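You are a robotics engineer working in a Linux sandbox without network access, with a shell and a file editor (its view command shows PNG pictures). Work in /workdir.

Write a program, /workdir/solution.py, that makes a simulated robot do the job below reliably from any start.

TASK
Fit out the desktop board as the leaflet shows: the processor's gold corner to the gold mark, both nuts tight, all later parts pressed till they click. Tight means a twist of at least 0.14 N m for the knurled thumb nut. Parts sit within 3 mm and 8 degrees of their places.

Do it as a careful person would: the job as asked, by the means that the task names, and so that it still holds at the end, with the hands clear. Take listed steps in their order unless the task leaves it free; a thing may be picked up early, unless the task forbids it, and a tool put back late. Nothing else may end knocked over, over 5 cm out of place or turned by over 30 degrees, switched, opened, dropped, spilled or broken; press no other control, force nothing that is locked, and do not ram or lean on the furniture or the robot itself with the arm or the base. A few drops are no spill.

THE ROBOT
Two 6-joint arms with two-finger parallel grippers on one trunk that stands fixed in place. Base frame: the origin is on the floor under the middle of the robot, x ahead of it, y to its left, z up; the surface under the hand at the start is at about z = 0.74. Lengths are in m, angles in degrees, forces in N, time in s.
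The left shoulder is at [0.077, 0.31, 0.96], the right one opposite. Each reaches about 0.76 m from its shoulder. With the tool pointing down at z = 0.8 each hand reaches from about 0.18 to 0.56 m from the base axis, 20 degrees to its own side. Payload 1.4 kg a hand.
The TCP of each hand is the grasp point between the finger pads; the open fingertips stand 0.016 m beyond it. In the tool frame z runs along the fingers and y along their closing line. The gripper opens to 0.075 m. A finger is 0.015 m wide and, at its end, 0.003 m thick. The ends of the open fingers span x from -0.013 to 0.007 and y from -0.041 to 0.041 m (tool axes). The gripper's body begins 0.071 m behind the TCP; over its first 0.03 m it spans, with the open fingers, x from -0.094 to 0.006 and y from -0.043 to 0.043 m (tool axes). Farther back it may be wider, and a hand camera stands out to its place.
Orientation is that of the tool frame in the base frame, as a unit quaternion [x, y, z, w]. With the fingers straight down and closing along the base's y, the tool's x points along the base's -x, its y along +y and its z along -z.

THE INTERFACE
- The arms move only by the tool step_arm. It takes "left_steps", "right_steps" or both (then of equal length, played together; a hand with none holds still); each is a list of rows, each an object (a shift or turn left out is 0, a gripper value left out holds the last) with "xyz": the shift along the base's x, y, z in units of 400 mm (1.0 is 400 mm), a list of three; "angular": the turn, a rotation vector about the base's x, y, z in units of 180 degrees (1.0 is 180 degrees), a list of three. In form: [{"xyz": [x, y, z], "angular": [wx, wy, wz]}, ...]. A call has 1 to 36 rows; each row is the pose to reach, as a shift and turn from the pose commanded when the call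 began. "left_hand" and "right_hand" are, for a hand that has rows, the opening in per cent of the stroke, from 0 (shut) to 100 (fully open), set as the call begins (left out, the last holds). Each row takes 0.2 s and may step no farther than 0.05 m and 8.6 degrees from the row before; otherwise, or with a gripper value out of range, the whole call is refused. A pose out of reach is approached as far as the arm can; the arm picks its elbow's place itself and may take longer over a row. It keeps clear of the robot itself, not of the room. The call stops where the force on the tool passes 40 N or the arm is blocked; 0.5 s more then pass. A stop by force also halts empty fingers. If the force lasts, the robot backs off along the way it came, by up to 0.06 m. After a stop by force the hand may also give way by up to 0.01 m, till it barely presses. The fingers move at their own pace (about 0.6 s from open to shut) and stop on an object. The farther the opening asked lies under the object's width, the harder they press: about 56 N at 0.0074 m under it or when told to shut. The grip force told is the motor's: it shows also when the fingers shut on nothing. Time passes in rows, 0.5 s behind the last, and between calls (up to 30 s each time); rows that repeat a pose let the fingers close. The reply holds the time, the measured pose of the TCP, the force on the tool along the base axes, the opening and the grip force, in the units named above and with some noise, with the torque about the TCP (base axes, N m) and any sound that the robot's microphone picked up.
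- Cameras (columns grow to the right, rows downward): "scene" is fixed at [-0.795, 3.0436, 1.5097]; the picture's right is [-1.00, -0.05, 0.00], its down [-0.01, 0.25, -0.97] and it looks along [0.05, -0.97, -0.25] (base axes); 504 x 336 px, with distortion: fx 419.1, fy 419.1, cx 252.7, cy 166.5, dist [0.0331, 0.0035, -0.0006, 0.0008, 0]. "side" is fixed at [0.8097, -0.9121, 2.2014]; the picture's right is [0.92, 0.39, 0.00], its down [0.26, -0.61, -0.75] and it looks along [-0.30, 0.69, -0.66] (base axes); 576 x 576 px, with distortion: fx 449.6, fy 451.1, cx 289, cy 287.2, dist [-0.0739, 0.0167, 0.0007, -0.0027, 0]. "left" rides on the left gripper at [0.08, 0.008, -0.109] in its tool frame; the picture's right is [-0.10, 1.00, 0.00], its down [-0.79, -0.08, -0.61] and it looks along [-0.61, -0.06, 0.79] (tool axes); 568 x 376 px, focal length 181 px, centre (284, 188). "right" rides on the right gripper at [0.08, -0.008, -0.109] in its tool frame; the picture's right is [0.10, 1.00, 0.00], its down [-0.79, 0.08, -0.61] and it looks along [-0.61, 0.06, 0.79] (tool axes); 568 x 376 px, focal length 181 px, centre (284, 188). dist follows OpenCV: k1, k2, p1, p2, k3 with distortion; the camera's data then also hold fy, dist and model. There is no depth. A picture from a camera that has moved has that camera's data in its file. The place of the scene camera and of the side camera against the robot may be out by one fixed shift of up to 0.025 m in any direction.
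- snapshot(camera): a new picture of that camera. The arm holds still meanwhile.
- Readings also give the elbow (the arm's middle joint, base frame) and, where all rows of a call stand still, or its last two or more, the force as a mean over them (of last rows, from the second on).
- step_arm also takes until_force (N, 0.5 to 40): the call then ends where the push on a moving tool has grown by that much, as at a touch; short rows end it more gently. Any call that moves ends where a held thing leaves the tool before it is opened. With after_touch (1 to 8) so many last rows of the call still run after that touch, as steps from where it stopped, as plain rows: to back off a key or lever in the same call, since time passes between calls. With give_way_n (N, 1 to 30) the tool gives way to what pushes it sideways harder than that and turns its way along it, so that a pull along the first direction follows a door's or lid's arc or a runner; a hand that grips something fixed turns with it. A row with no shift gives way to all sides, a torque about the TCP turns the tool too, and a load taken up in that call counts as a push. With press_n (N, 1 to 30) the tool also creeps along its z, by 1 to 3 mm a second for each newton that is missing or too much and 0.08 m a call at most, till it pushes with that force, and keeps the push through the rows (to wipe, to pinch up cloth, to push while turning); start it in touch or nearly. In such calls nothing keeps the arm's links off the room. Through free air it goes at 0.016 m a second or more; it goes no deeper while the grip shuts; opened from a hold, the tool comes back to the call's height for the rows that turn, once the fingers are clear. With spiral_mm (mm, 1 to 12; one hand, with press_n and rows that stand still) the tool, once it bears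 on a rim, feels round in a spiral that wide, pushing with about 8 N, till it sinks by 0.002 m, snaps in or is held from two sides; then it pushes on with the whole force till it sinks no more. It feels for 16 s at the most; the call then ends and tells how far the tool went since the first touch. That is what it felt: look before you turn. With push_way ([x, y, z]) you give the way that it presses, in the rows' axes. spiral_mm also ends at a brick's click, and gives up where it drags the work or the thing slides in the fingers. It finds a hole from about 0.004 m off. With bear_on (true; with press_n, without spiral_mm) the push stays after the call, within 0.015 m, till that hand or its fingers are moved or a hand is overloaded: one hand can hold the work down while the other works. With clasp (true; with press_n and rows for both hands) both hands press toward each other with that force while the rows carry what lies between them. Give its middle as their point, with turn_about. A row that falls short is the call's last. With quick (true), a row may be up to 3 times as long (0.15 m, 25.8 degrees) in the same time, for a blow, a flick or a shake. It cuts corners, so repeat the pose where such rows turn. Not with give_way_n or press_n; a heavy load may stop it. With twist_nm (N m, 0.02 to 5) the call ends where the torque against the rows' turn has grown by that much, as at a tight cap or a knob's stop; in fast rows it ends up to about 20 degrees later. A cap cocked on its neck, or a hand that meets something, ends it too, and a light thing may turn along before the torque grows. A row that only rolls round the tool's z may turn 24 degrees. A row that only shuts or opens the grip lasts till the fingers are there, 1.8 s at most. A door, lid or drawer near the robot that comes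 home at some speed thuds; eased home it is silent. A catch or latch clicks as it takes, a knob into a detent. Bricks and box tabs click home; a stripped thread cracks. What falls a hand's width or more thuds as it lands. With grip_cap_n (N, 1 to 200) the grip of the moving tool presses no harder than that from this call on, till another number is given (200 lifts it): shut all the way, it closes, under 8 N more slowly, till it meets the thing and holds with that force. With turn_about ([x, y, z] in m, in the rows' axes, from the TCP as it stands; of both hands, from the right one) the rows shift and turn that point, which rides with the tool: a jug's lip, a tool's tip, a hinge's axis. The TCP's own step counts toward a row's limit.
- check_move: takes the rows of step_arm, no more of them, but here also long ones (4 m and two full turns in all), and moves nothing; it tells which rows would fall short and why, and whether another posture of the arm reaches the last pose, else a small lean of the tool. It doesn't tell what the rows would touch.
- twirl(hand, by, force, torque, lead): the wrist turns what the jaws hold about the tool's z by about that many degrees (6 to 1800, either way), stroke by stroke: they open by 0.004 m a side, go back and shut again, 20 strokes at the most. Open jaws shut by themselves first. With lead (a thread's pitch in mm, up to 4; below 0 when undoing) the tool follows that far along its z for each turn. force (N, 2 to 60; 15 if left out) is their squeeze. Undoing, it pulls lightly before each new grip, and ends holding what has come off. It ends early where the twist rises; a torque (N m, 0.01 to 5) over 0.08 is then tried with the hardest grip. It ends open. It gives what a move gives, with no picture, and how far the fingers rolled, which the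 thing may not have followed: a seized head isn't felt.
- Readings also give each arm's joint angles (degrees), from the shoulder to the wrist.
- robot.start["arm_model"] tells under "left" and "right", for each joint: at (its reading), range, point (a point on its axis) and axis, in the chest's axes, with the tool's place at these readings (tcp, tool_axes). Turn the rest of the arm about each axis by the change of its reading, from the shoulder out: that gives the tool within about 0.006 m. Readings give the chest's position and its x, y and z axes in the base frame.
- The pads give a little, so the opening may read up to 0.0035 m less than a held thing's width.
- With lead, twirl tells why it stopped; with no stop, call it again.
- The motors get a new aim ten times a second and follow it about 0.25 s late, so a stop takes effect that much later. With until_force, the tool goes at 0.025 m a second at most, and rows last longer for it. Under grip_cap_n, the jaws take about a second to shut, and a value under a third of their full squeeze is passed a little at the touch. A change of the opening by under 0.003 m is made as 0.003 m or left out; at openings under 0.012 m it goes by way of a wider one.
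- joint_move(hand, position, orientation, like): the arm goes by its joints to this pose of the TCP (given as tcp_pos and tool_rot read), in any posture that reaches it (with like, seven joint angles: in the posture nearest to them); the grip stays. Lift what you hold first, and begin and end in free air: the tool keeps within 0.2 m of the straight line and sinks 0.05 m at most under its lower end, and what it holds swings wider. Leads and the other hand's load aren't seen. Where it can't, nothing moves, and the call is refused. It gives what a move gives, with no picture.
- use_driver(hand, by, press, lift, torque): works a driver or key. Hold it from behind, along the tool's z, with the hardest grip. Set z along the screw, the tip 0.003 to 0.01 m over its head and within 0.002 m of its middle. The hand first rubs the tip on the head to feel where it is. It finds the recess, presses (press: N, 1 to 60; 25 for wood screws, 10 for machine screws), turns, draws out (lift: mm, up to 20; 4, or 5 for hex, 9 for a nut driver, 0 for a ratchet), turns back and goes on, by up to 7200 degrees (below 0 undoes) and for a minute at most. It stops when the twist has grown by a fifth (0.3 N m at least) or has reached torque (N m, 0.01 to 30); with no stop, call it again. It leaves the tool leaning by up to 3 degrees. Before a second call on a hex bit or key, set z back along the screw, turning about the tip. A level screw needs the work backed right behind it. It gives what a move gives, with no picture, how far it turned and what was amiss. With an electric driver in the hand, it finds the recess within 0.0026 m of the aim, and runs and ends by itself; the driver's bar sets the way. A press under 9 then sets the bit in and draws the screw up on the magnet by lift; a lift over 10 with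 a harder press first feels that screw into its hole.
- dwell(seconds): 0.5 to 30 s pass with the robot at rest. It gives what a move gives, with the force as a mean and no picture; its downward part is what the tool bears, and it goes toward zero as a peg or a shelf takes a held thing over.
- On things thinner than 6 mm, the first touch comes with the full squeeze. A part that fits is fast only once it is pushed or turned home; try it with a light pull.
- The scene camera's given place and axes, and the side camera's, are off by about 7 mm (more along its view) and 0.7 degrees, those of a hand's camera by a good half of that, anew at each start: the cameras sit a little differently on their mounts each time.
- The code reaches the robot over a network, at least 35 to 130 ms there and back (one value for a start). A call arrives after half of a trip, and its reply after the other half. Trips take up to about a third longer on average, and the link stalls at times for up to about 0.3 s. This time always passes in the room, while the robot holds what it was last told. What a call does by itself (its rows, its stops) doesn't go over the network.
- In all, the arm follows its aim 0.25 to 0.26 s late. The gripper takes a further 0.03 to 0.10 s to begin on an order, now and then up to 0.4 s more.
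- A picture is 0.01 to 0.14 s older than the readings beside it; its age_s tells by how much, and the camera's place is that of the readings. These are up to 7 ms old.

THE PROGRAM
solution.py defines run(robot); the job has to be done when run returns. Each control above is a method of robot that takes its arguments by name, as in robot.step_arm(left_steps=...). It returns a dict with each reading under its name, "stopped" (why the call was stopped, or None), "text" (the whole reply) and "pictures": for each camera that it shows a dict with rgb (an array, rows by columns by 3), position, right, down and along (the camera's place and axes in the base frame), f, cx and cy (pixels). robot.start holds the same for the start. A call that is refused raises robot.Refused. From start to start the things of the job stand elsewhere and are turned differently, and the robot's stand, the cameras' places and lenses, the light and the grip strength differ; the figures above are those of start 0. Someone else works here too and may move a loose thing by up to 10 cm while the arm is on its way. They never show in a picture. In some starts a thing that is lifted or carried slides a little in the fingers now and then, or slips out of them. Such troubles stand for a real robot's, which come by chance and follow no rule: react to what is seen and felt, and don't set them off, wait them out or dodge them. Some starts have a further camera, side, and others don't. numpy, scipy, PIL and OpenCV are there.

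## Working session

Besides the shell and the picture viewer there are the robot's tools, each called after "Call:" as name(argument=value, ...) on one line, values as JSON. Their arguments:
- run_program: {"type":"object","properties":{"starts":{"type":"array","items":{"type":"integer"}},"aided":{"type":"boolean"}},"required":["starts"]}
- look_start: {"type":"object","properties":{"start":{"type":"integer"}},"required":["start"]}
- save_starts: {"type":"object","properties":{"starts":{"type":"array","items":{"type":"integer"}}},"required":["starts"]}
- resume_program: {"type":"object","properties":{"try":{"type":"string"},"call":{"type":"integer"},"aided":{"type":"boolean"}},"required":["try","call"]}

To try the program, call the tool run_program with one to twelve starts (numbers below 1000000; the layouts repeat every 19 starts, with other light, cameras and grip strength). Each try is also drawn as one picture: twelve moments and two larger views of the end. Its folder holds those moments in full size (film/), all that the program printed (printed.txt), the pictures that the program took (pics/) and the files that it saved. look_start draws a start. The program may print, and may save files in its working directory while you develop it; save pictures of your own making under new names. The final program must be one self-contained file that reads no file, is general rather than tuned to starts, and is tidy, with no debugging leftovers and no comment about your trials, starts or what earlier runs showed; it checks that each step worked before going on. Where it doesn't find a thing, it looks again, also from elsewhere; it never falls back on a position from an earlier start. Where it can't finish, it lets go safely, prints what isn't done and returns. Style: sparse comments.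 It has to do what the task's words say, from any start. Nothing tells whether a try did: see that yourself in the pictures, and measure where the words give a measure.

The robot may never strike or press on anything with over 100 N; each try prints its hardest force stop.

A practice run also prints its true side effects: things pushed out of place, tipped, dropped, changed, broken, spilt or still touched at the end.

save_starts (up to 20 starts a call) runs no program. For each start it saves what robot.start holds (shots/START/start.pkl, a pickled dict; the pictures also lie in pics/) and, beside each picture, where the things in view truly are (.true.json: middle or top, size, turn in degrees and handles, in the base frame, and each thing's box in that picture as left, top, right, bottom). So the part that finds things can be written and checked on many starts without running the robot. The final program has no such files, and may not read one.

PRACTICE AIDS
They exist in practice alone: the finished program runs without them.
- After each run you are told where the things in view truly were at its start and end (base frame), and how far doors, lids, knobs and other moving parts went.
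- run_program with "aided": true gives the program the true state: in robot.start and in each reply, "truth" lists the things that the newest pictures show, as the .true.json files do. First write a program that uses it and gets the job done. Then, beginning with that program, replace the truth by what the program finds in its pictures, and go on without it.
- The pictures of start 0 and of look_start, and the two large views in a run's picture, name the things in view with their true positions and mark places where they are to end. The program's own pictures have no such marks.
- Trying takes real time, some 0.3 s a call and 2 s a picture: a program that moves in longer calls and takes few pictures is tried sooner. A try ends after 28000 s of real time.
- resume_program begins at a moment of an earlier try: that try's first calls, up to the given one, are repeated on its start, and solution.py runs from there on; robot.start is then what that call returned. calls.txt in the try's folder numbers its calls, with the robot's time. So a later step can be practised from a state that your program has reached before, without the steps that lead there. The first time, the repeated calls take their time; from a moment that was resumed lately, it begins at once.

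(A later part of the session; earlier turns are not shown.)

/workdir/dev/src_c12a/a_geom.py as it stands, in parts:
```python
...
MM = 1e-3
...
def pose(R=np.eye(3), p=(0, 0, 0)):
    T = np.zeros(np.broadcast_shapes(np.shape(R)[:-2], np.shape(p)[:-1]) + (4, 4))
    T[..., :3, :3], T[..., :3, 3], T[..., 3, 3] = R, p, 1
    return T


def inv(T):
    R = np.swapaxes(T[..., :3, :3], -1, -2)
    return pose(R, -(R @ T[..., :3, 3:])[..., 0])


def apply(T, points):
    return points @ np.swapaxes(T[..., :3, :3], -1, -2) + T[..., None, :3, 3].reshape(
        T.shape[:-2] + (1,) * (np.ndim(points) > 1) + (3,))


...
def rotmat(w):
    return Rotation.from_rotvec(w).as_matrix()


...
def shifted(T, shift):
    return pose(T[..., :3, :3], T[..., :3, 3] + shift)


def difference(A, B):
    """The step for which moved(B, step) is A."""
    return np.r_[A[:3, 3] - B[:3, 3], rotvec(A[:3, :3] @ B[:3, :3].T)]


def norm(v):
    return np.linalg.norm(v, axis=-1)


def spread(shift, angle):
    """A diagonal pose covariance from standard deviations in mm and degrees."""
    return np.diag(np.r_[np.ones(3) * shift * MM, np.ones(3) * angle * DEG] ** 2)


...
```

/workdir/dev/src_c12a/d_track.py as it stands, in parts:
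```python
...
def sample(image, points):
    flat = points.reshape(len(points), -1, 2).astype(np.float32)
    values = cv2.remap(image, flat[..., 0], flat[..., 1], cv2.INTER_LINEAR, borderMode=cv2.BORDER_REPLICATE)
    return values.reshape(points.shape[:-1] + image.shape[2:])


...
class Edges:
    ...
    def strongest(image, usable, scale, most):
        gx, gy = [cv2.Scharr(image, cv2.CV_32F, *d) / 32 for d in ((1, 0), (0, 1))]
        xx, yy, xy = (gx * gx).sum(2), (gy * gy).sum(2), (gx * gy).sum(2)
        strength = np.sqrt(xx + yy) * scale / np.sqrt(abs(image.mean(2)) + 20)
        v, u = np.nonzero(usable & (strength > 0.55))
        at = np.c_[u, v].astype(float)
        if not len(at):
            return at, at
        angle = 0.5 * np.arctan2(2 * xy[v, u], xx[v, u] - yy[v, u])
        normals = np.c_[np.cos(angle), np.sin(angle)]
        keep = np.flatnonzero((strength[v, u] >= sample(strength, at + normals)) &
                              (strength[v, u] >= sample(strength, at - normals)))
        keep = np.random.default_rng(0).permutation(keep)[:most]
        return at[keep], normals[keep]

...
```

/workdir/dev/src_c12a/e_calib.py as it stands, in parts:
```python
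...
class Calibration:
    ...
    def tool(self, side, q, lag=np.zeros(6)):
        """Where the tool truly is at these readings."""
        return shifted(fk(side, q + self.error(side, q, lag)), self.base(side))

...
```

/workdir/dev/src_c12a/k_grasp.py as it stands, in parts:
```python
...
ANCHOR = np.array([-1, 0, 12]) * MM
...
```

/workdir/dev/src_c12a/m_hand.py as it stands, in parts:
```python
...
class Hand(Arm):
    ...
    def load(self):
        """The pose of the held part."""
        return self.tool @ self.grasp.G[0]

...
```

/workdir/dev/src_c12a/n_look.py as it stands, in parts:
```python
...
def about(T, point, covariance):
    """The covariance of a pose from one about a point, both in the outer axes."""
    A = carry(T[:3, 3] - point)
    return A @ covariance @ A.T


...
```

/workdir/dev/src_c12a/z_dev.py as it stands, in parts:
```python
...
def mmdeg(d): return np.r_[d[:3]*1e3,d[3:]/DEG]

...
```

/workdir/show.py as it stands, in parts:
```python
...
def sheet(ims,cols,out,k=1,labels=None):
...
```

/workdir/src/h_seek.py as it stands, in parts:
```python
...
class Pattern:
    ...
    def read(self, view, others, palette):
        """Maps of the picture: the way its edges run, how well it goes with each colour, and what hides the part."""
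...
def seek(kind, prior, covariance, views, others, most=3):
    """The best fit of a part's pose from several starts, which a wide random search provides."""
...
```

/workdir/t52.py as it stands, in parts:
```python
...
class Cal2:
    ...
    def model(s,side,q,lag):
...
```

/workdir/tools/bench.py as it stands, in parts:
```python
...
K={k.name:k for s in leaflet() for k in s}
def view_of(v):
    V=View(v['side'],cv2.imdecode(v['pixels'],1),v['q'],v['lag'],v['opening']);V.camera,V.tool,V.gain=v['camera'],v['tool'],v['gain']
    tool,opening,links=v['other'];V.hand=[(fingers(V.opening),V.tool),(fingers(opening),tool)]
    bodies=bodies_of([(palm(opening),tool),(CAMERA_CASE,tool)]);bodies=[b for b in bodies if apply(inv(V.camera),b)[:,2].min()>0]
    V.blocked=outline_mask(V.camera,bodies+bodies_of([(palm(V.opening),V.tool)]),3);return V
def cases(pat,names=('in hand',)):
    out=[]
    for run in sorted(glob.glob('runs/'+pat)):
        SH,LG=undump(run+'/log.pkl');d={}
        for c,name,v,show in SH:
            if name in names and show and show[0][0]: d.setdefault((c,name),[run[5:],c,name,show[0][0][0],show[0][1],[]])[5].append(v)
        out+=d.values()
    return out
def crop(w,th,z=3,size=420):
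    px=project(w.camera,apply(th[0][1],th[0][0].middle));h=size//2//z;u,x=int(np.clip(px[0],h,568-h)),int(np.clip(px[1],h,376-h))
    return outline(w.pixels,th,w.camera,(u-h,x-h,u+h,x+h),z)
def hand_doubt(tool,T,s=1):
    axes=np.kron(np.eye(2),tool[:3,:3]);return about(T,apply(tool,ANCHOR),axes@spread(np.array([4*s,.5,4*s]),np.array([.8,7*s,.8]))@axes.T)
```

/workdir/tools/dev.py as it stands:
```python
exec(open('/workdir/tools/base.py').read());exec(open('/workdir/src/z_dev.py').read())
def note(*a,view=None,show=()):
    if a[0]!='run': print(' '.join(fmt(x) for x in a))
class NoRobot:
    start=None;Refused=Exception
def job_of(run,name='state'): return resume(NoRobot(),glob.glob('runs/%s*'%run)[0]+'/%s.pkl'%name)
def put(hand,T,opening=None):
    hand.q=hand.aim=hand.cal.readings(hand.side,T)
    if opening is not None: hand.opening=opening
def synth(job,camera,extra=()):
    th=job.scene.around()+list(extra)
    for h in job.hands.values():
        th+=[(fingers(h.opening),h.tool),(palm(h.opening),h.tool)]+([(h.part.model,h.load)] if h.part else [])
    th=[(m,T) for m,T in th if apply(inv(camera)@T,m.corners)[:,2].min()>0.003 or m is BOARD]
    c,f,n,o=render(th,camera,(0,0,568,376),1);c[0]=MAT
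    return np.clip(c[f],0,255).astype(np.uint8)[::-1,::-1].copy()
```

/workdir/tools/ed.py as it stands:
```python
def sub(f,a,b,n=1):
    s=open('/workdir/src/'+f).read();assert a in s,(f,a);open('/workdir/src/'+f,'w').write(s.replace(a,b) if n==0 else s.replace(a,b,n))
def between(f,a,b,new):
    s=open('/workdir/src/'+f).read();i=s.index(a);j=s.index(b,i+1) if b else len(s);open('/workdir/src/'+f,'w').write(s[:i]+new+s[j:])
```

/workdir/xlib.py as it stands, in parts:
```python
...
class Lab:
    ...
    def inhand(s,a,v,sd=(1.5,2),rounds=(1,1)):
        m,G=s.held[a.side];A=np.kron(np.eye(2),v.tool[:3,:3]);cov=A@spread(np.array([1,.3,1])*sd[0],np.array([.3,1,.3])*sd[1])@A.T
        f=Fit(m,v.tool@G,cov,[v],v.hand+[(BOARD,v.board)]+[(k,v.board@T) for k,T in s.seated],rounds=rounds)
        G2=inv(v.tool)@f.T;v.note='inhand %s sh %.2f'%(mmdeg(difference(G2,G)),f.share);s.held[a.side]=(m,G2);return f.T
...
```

View /workdir/v/a.png

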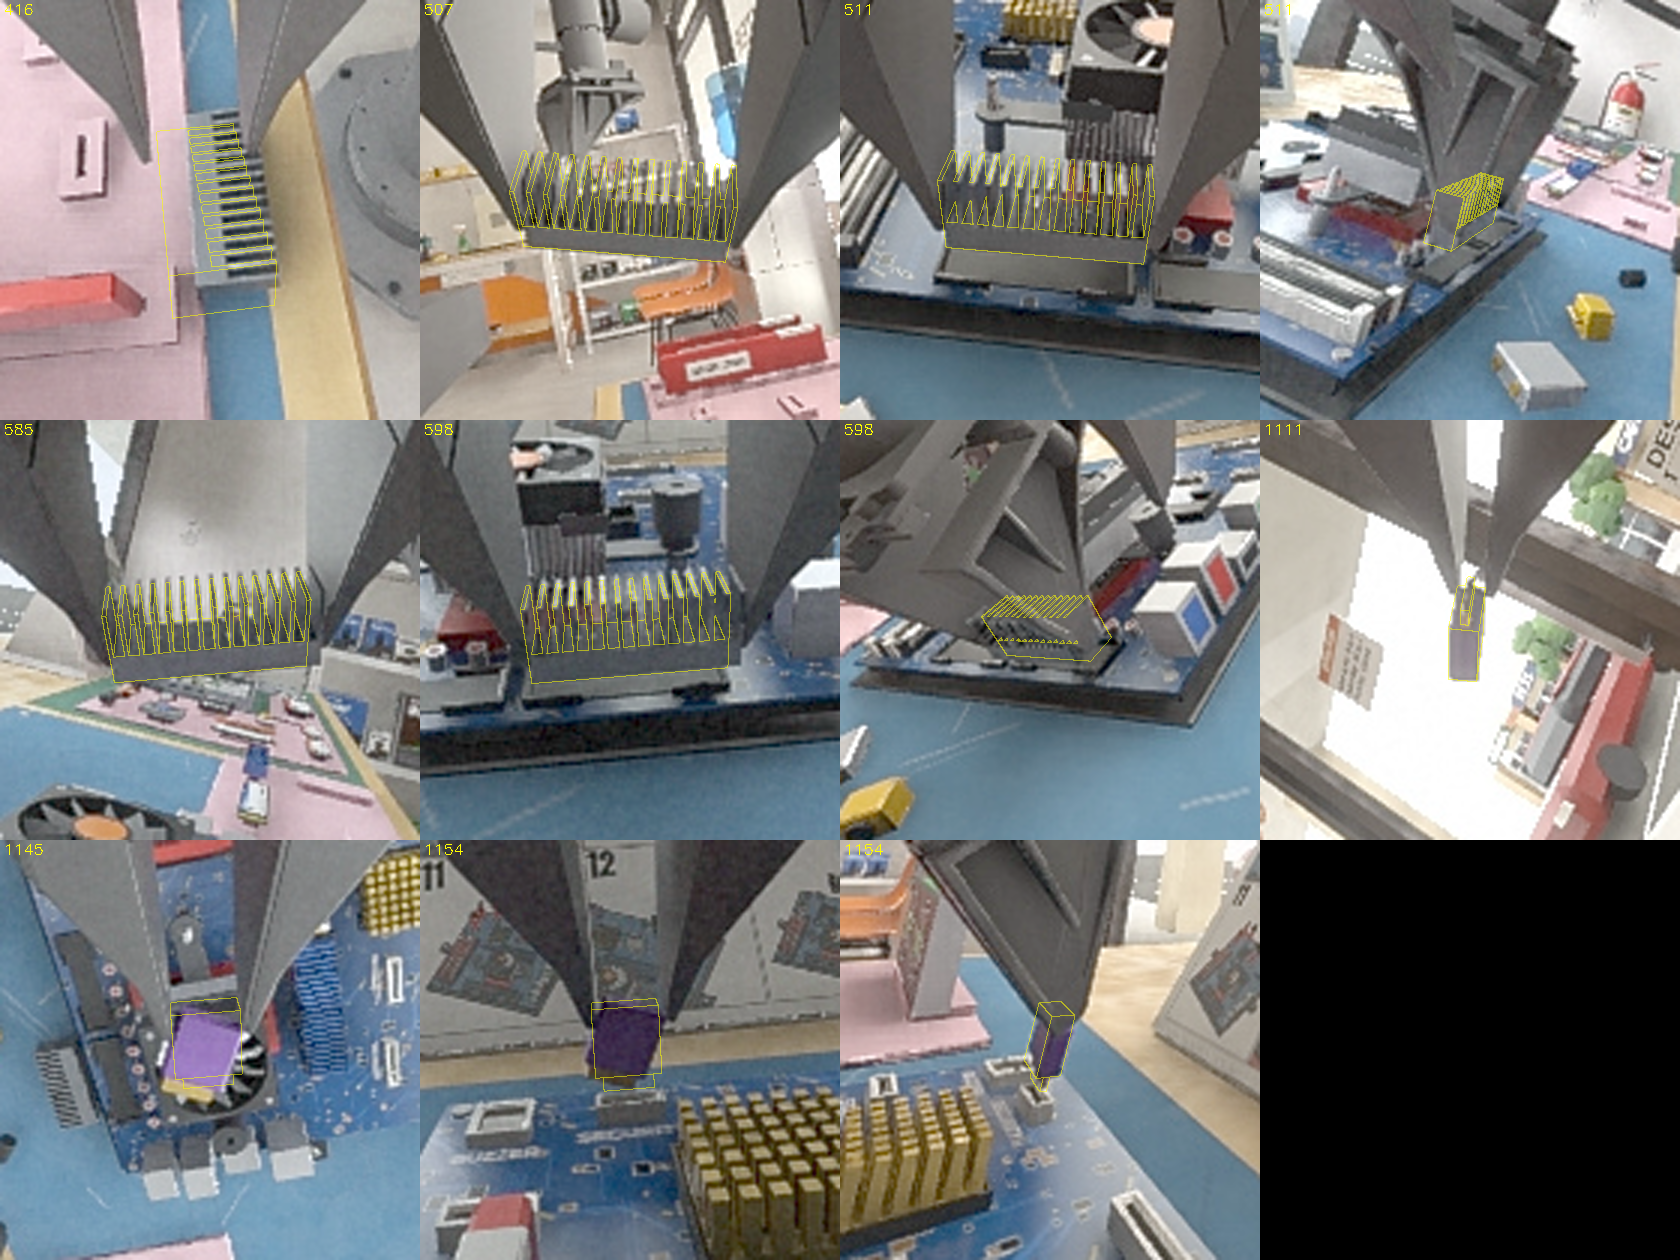

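```bash
cd /workdir; python3 - <<'E'
exec(open('tools/ed.py').read())
sub('d_track.py','''        v, u = np.nonzero(usable & (strength > 0.55))
''','''        v, u = np.random.default_rng(0).permutation(np.argwhere(usable & (strength > 0.55)))[:12 * most].T
''')
sub('d_track.py','''                              (strength[v, u] >= sample(strength, at - normals)))
        keep = np.random.default_rng(0).permutation(keep)[:most]
''','''                              (strength[v, u] >= sample(strength, at - normals)))[:most]
''')
E
cat >> tools/bench.py <<'E'
def centred(k,tool,T):
    G=inv(tool)@T;a=abs(G[1,:3]).argmax()
    if abs(G[1,a])<.96 or k.name in('thumb nut','buzzer') and a!=2: return T
    n=G[:3,a]*np.sign(G[1,a]);G=pose(rotmat(np.cross(n,Y)),ANCHOR)@shifted(G,-ANCHOR)
    c=apply(G,k.body[0].corners)[:,1];return tool@shifted(G,-Y*(c.max()+c.min())/2)
E
cat > t75.py <<'E'
exec(open('/workdir/tools/bench.py').read())
C=pickle.load(open('dev/inhand.pkl','rb'))
ims=[];lab=[]
for run,c,name,kn,T,vs in C:
    if run=='034_start4' and c in (507,511,529,585,598):
        V=[view_of(v) for v in vs];t=time.time();k=K[kn];T=centred(k,V[0].tool,T)
        f=seek(k,T,hand_doubt(V[0].tool,T,1.3),V,lambda v:v.hand)
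        print(c,'%.2f %.2f'%(f.share,f.look),np.ravel(f.parts),mmdeg(difference(inv(V[0].tool)@f.T,inv(V[0].tool)@T)),'%.2fs'%(time.time()-t))
        for w in V: ims.append(crop(w,[(k.model,f.T)]+w.hand[:1+(w is not V[0])],4));lab.append(str(c))
sheet(ims,4,'v/a.png',1,lab)
E
python3 t75.py
```

```text
507 0.57 0.48 [0.4  0.21] [ 0.54  0.47 -3.08  0.01 -7.91 -0.39] 0.07s
511 0.71 0.33 [0.44 0.1  0.14 0.12] [-2.24  0.41 -3.23  0.31  1.69  0.  ] 0.19s
529 0.69 0.43 [0.35 0.17 0.39 0.08] [-1.16  0.46 -0.66 -0.02  4.35 -0.3 ] 0.21s
585 0.77 0.62 [0.56 0.22] [-0.01  1.46  0.37  0.29  1.    0.3 ] 0.14s
598 0.63 0.30 [0.33 0.14 0.25 0.05] [  5.21   0.05 -10.64  -0.3   -5.28  -0.48] 0.21s
```

View /workdir/v/a.png

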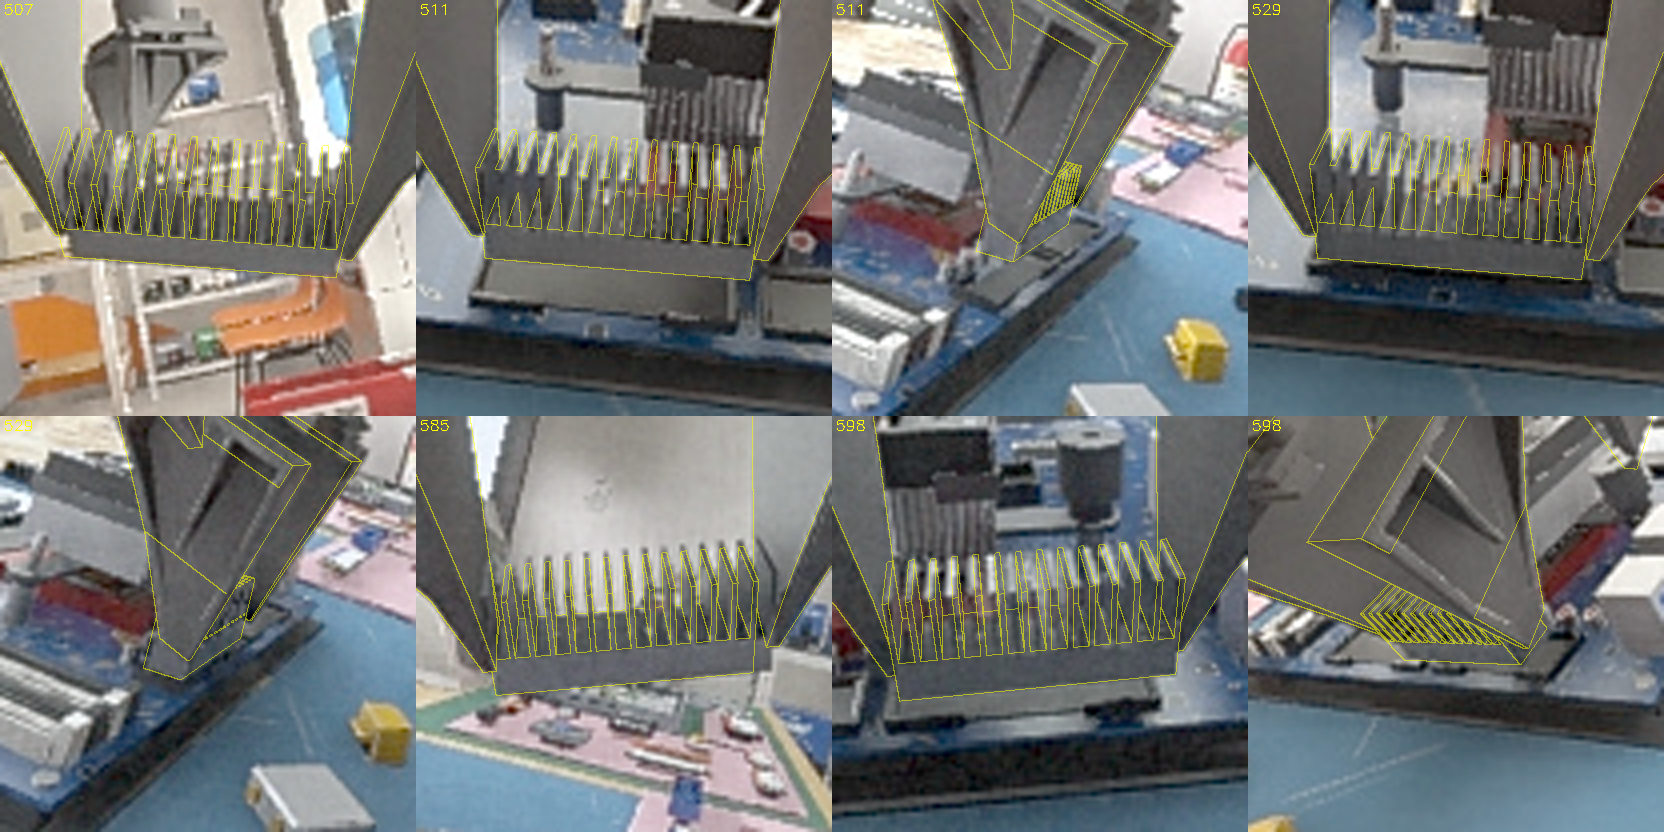

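```bash
cd /workdir; cat > t76.py <<'E'
exec(open('/workdir/tools/bench.py').read())
C=cases('034_start4',('in hand','again','examine'))
for run,c,name,kn,T,vs in C:
    if c in (390,393,411,487,497,499,501,507,565,568,572,574,576,579,585):
        w=view_of(vs[0]);k=K[kn];mid=apply(T,k.model.middle);ray=mid-w.camera[:3,3];ray/=norm(ray);row=[]
        for d in range(-15,16,3):
            P=shifted(T,ray*d*MM);cov=spread(2.5,2);cov[:3,:3]-=np.outer(ray,ray)*(2.45*MM)**2
            f=seek(k,P,about(P,mid+ray*d*MM,cov),[w],lambda v:v.hand,2);row.append('%2d/%2d'%(f.share*100,f.look*100))
        print(c,name[:5],' '.join(row))
E
python3 t76.py
```

```text
390 exami 58/69 71/66 71/77 74/84 78/79 87/77 90/76 90/65 92/59 78/65 73/56
393 again 65/78 80/69 81/80 82/80 85/81 86/91 86/79 86/79 88/77 90/67 83/67
411 again 63/69 82/62 84/73 87/75 89/76 88/79 90/64 91/74 91/58 91/52 85/62
487 exami 64/77 65/71 59/87 56/87 73/85 79/69 82/63 83/69 80/69 75/64 78/45
497 in ha 76/64 72/58 79/61 79/66 83/74 88/74 90/79 88/68 84/61 81/57 83/41
499 in ha 57/48 61/50 72/59 75/68 75/64 84/65 81/63 88/51 83/45 81/41 81/38
501 again 55/49 56/50 63/37 62/40 68/50 75/49 73/56 71/55 70/39 73/47 84/48
507 in ha 47/35 45/38 44/43 44/41 49/43 47/47 56/40 66/51 67/50 74/58 81/66
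565 exami 52/79 56/63 52/72 61/84 62/76 66/81 89/71 89/79 92/79 95/72 95/70
568 again 53/60 56/69 60/89 70/84 74/84 75/85 74/85 70/73 66/76 62/71 63/66
572 in ha 41/52 48/59 51/69 55/76 70/81 80/80 78/75 69/75 68/67 61/63 60/60
574 in ha 43/58 51/62 50/64 61/69 71/74 71/78 75/78 63/77 63/66 52/59 50/52
576 again 63/43 66/43 64/48 71/54 82/57 80/54 78/57 79/58 75/55 81/61 83/57
579 again 63/40 63/50 66/48 71/47 73/55 73/54 70/42 76/57 66/47 78/51 68/44
585 in ha 47/40 50/41 57/46 65/57 68/55 74/66 74/60 73/56 63/51 55/50 54/46
```

```bash
cd /workdir; wc -l src/*.py; wc -c src/*.py | tail -1
```

```text
   160 src/a_geom.py
   131 src/b_render.py
   179 src/c_models.py
   156 src/d_track.py
   158 src/e_calib.py
   103 src/f_arm.py
    93 src/g_terrain.py
   208 src/h_find.py
    95 src/h_seek.py
    82 src/i_kinds.py
   187 src/j_scene.py
    87 src/k_grasp.py
   151 src/l_plan.py
   228 src/m_hand.py
   274 src/n_look.py
   146 src/o_pick.py
   175 src/p_seat.py
    79 src/q_job.py
   104 src/z_dev.py
  2796 total
146413 total
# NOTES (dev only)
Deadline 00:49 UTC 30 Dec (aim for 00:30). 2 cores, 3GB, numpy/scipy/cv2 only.
```

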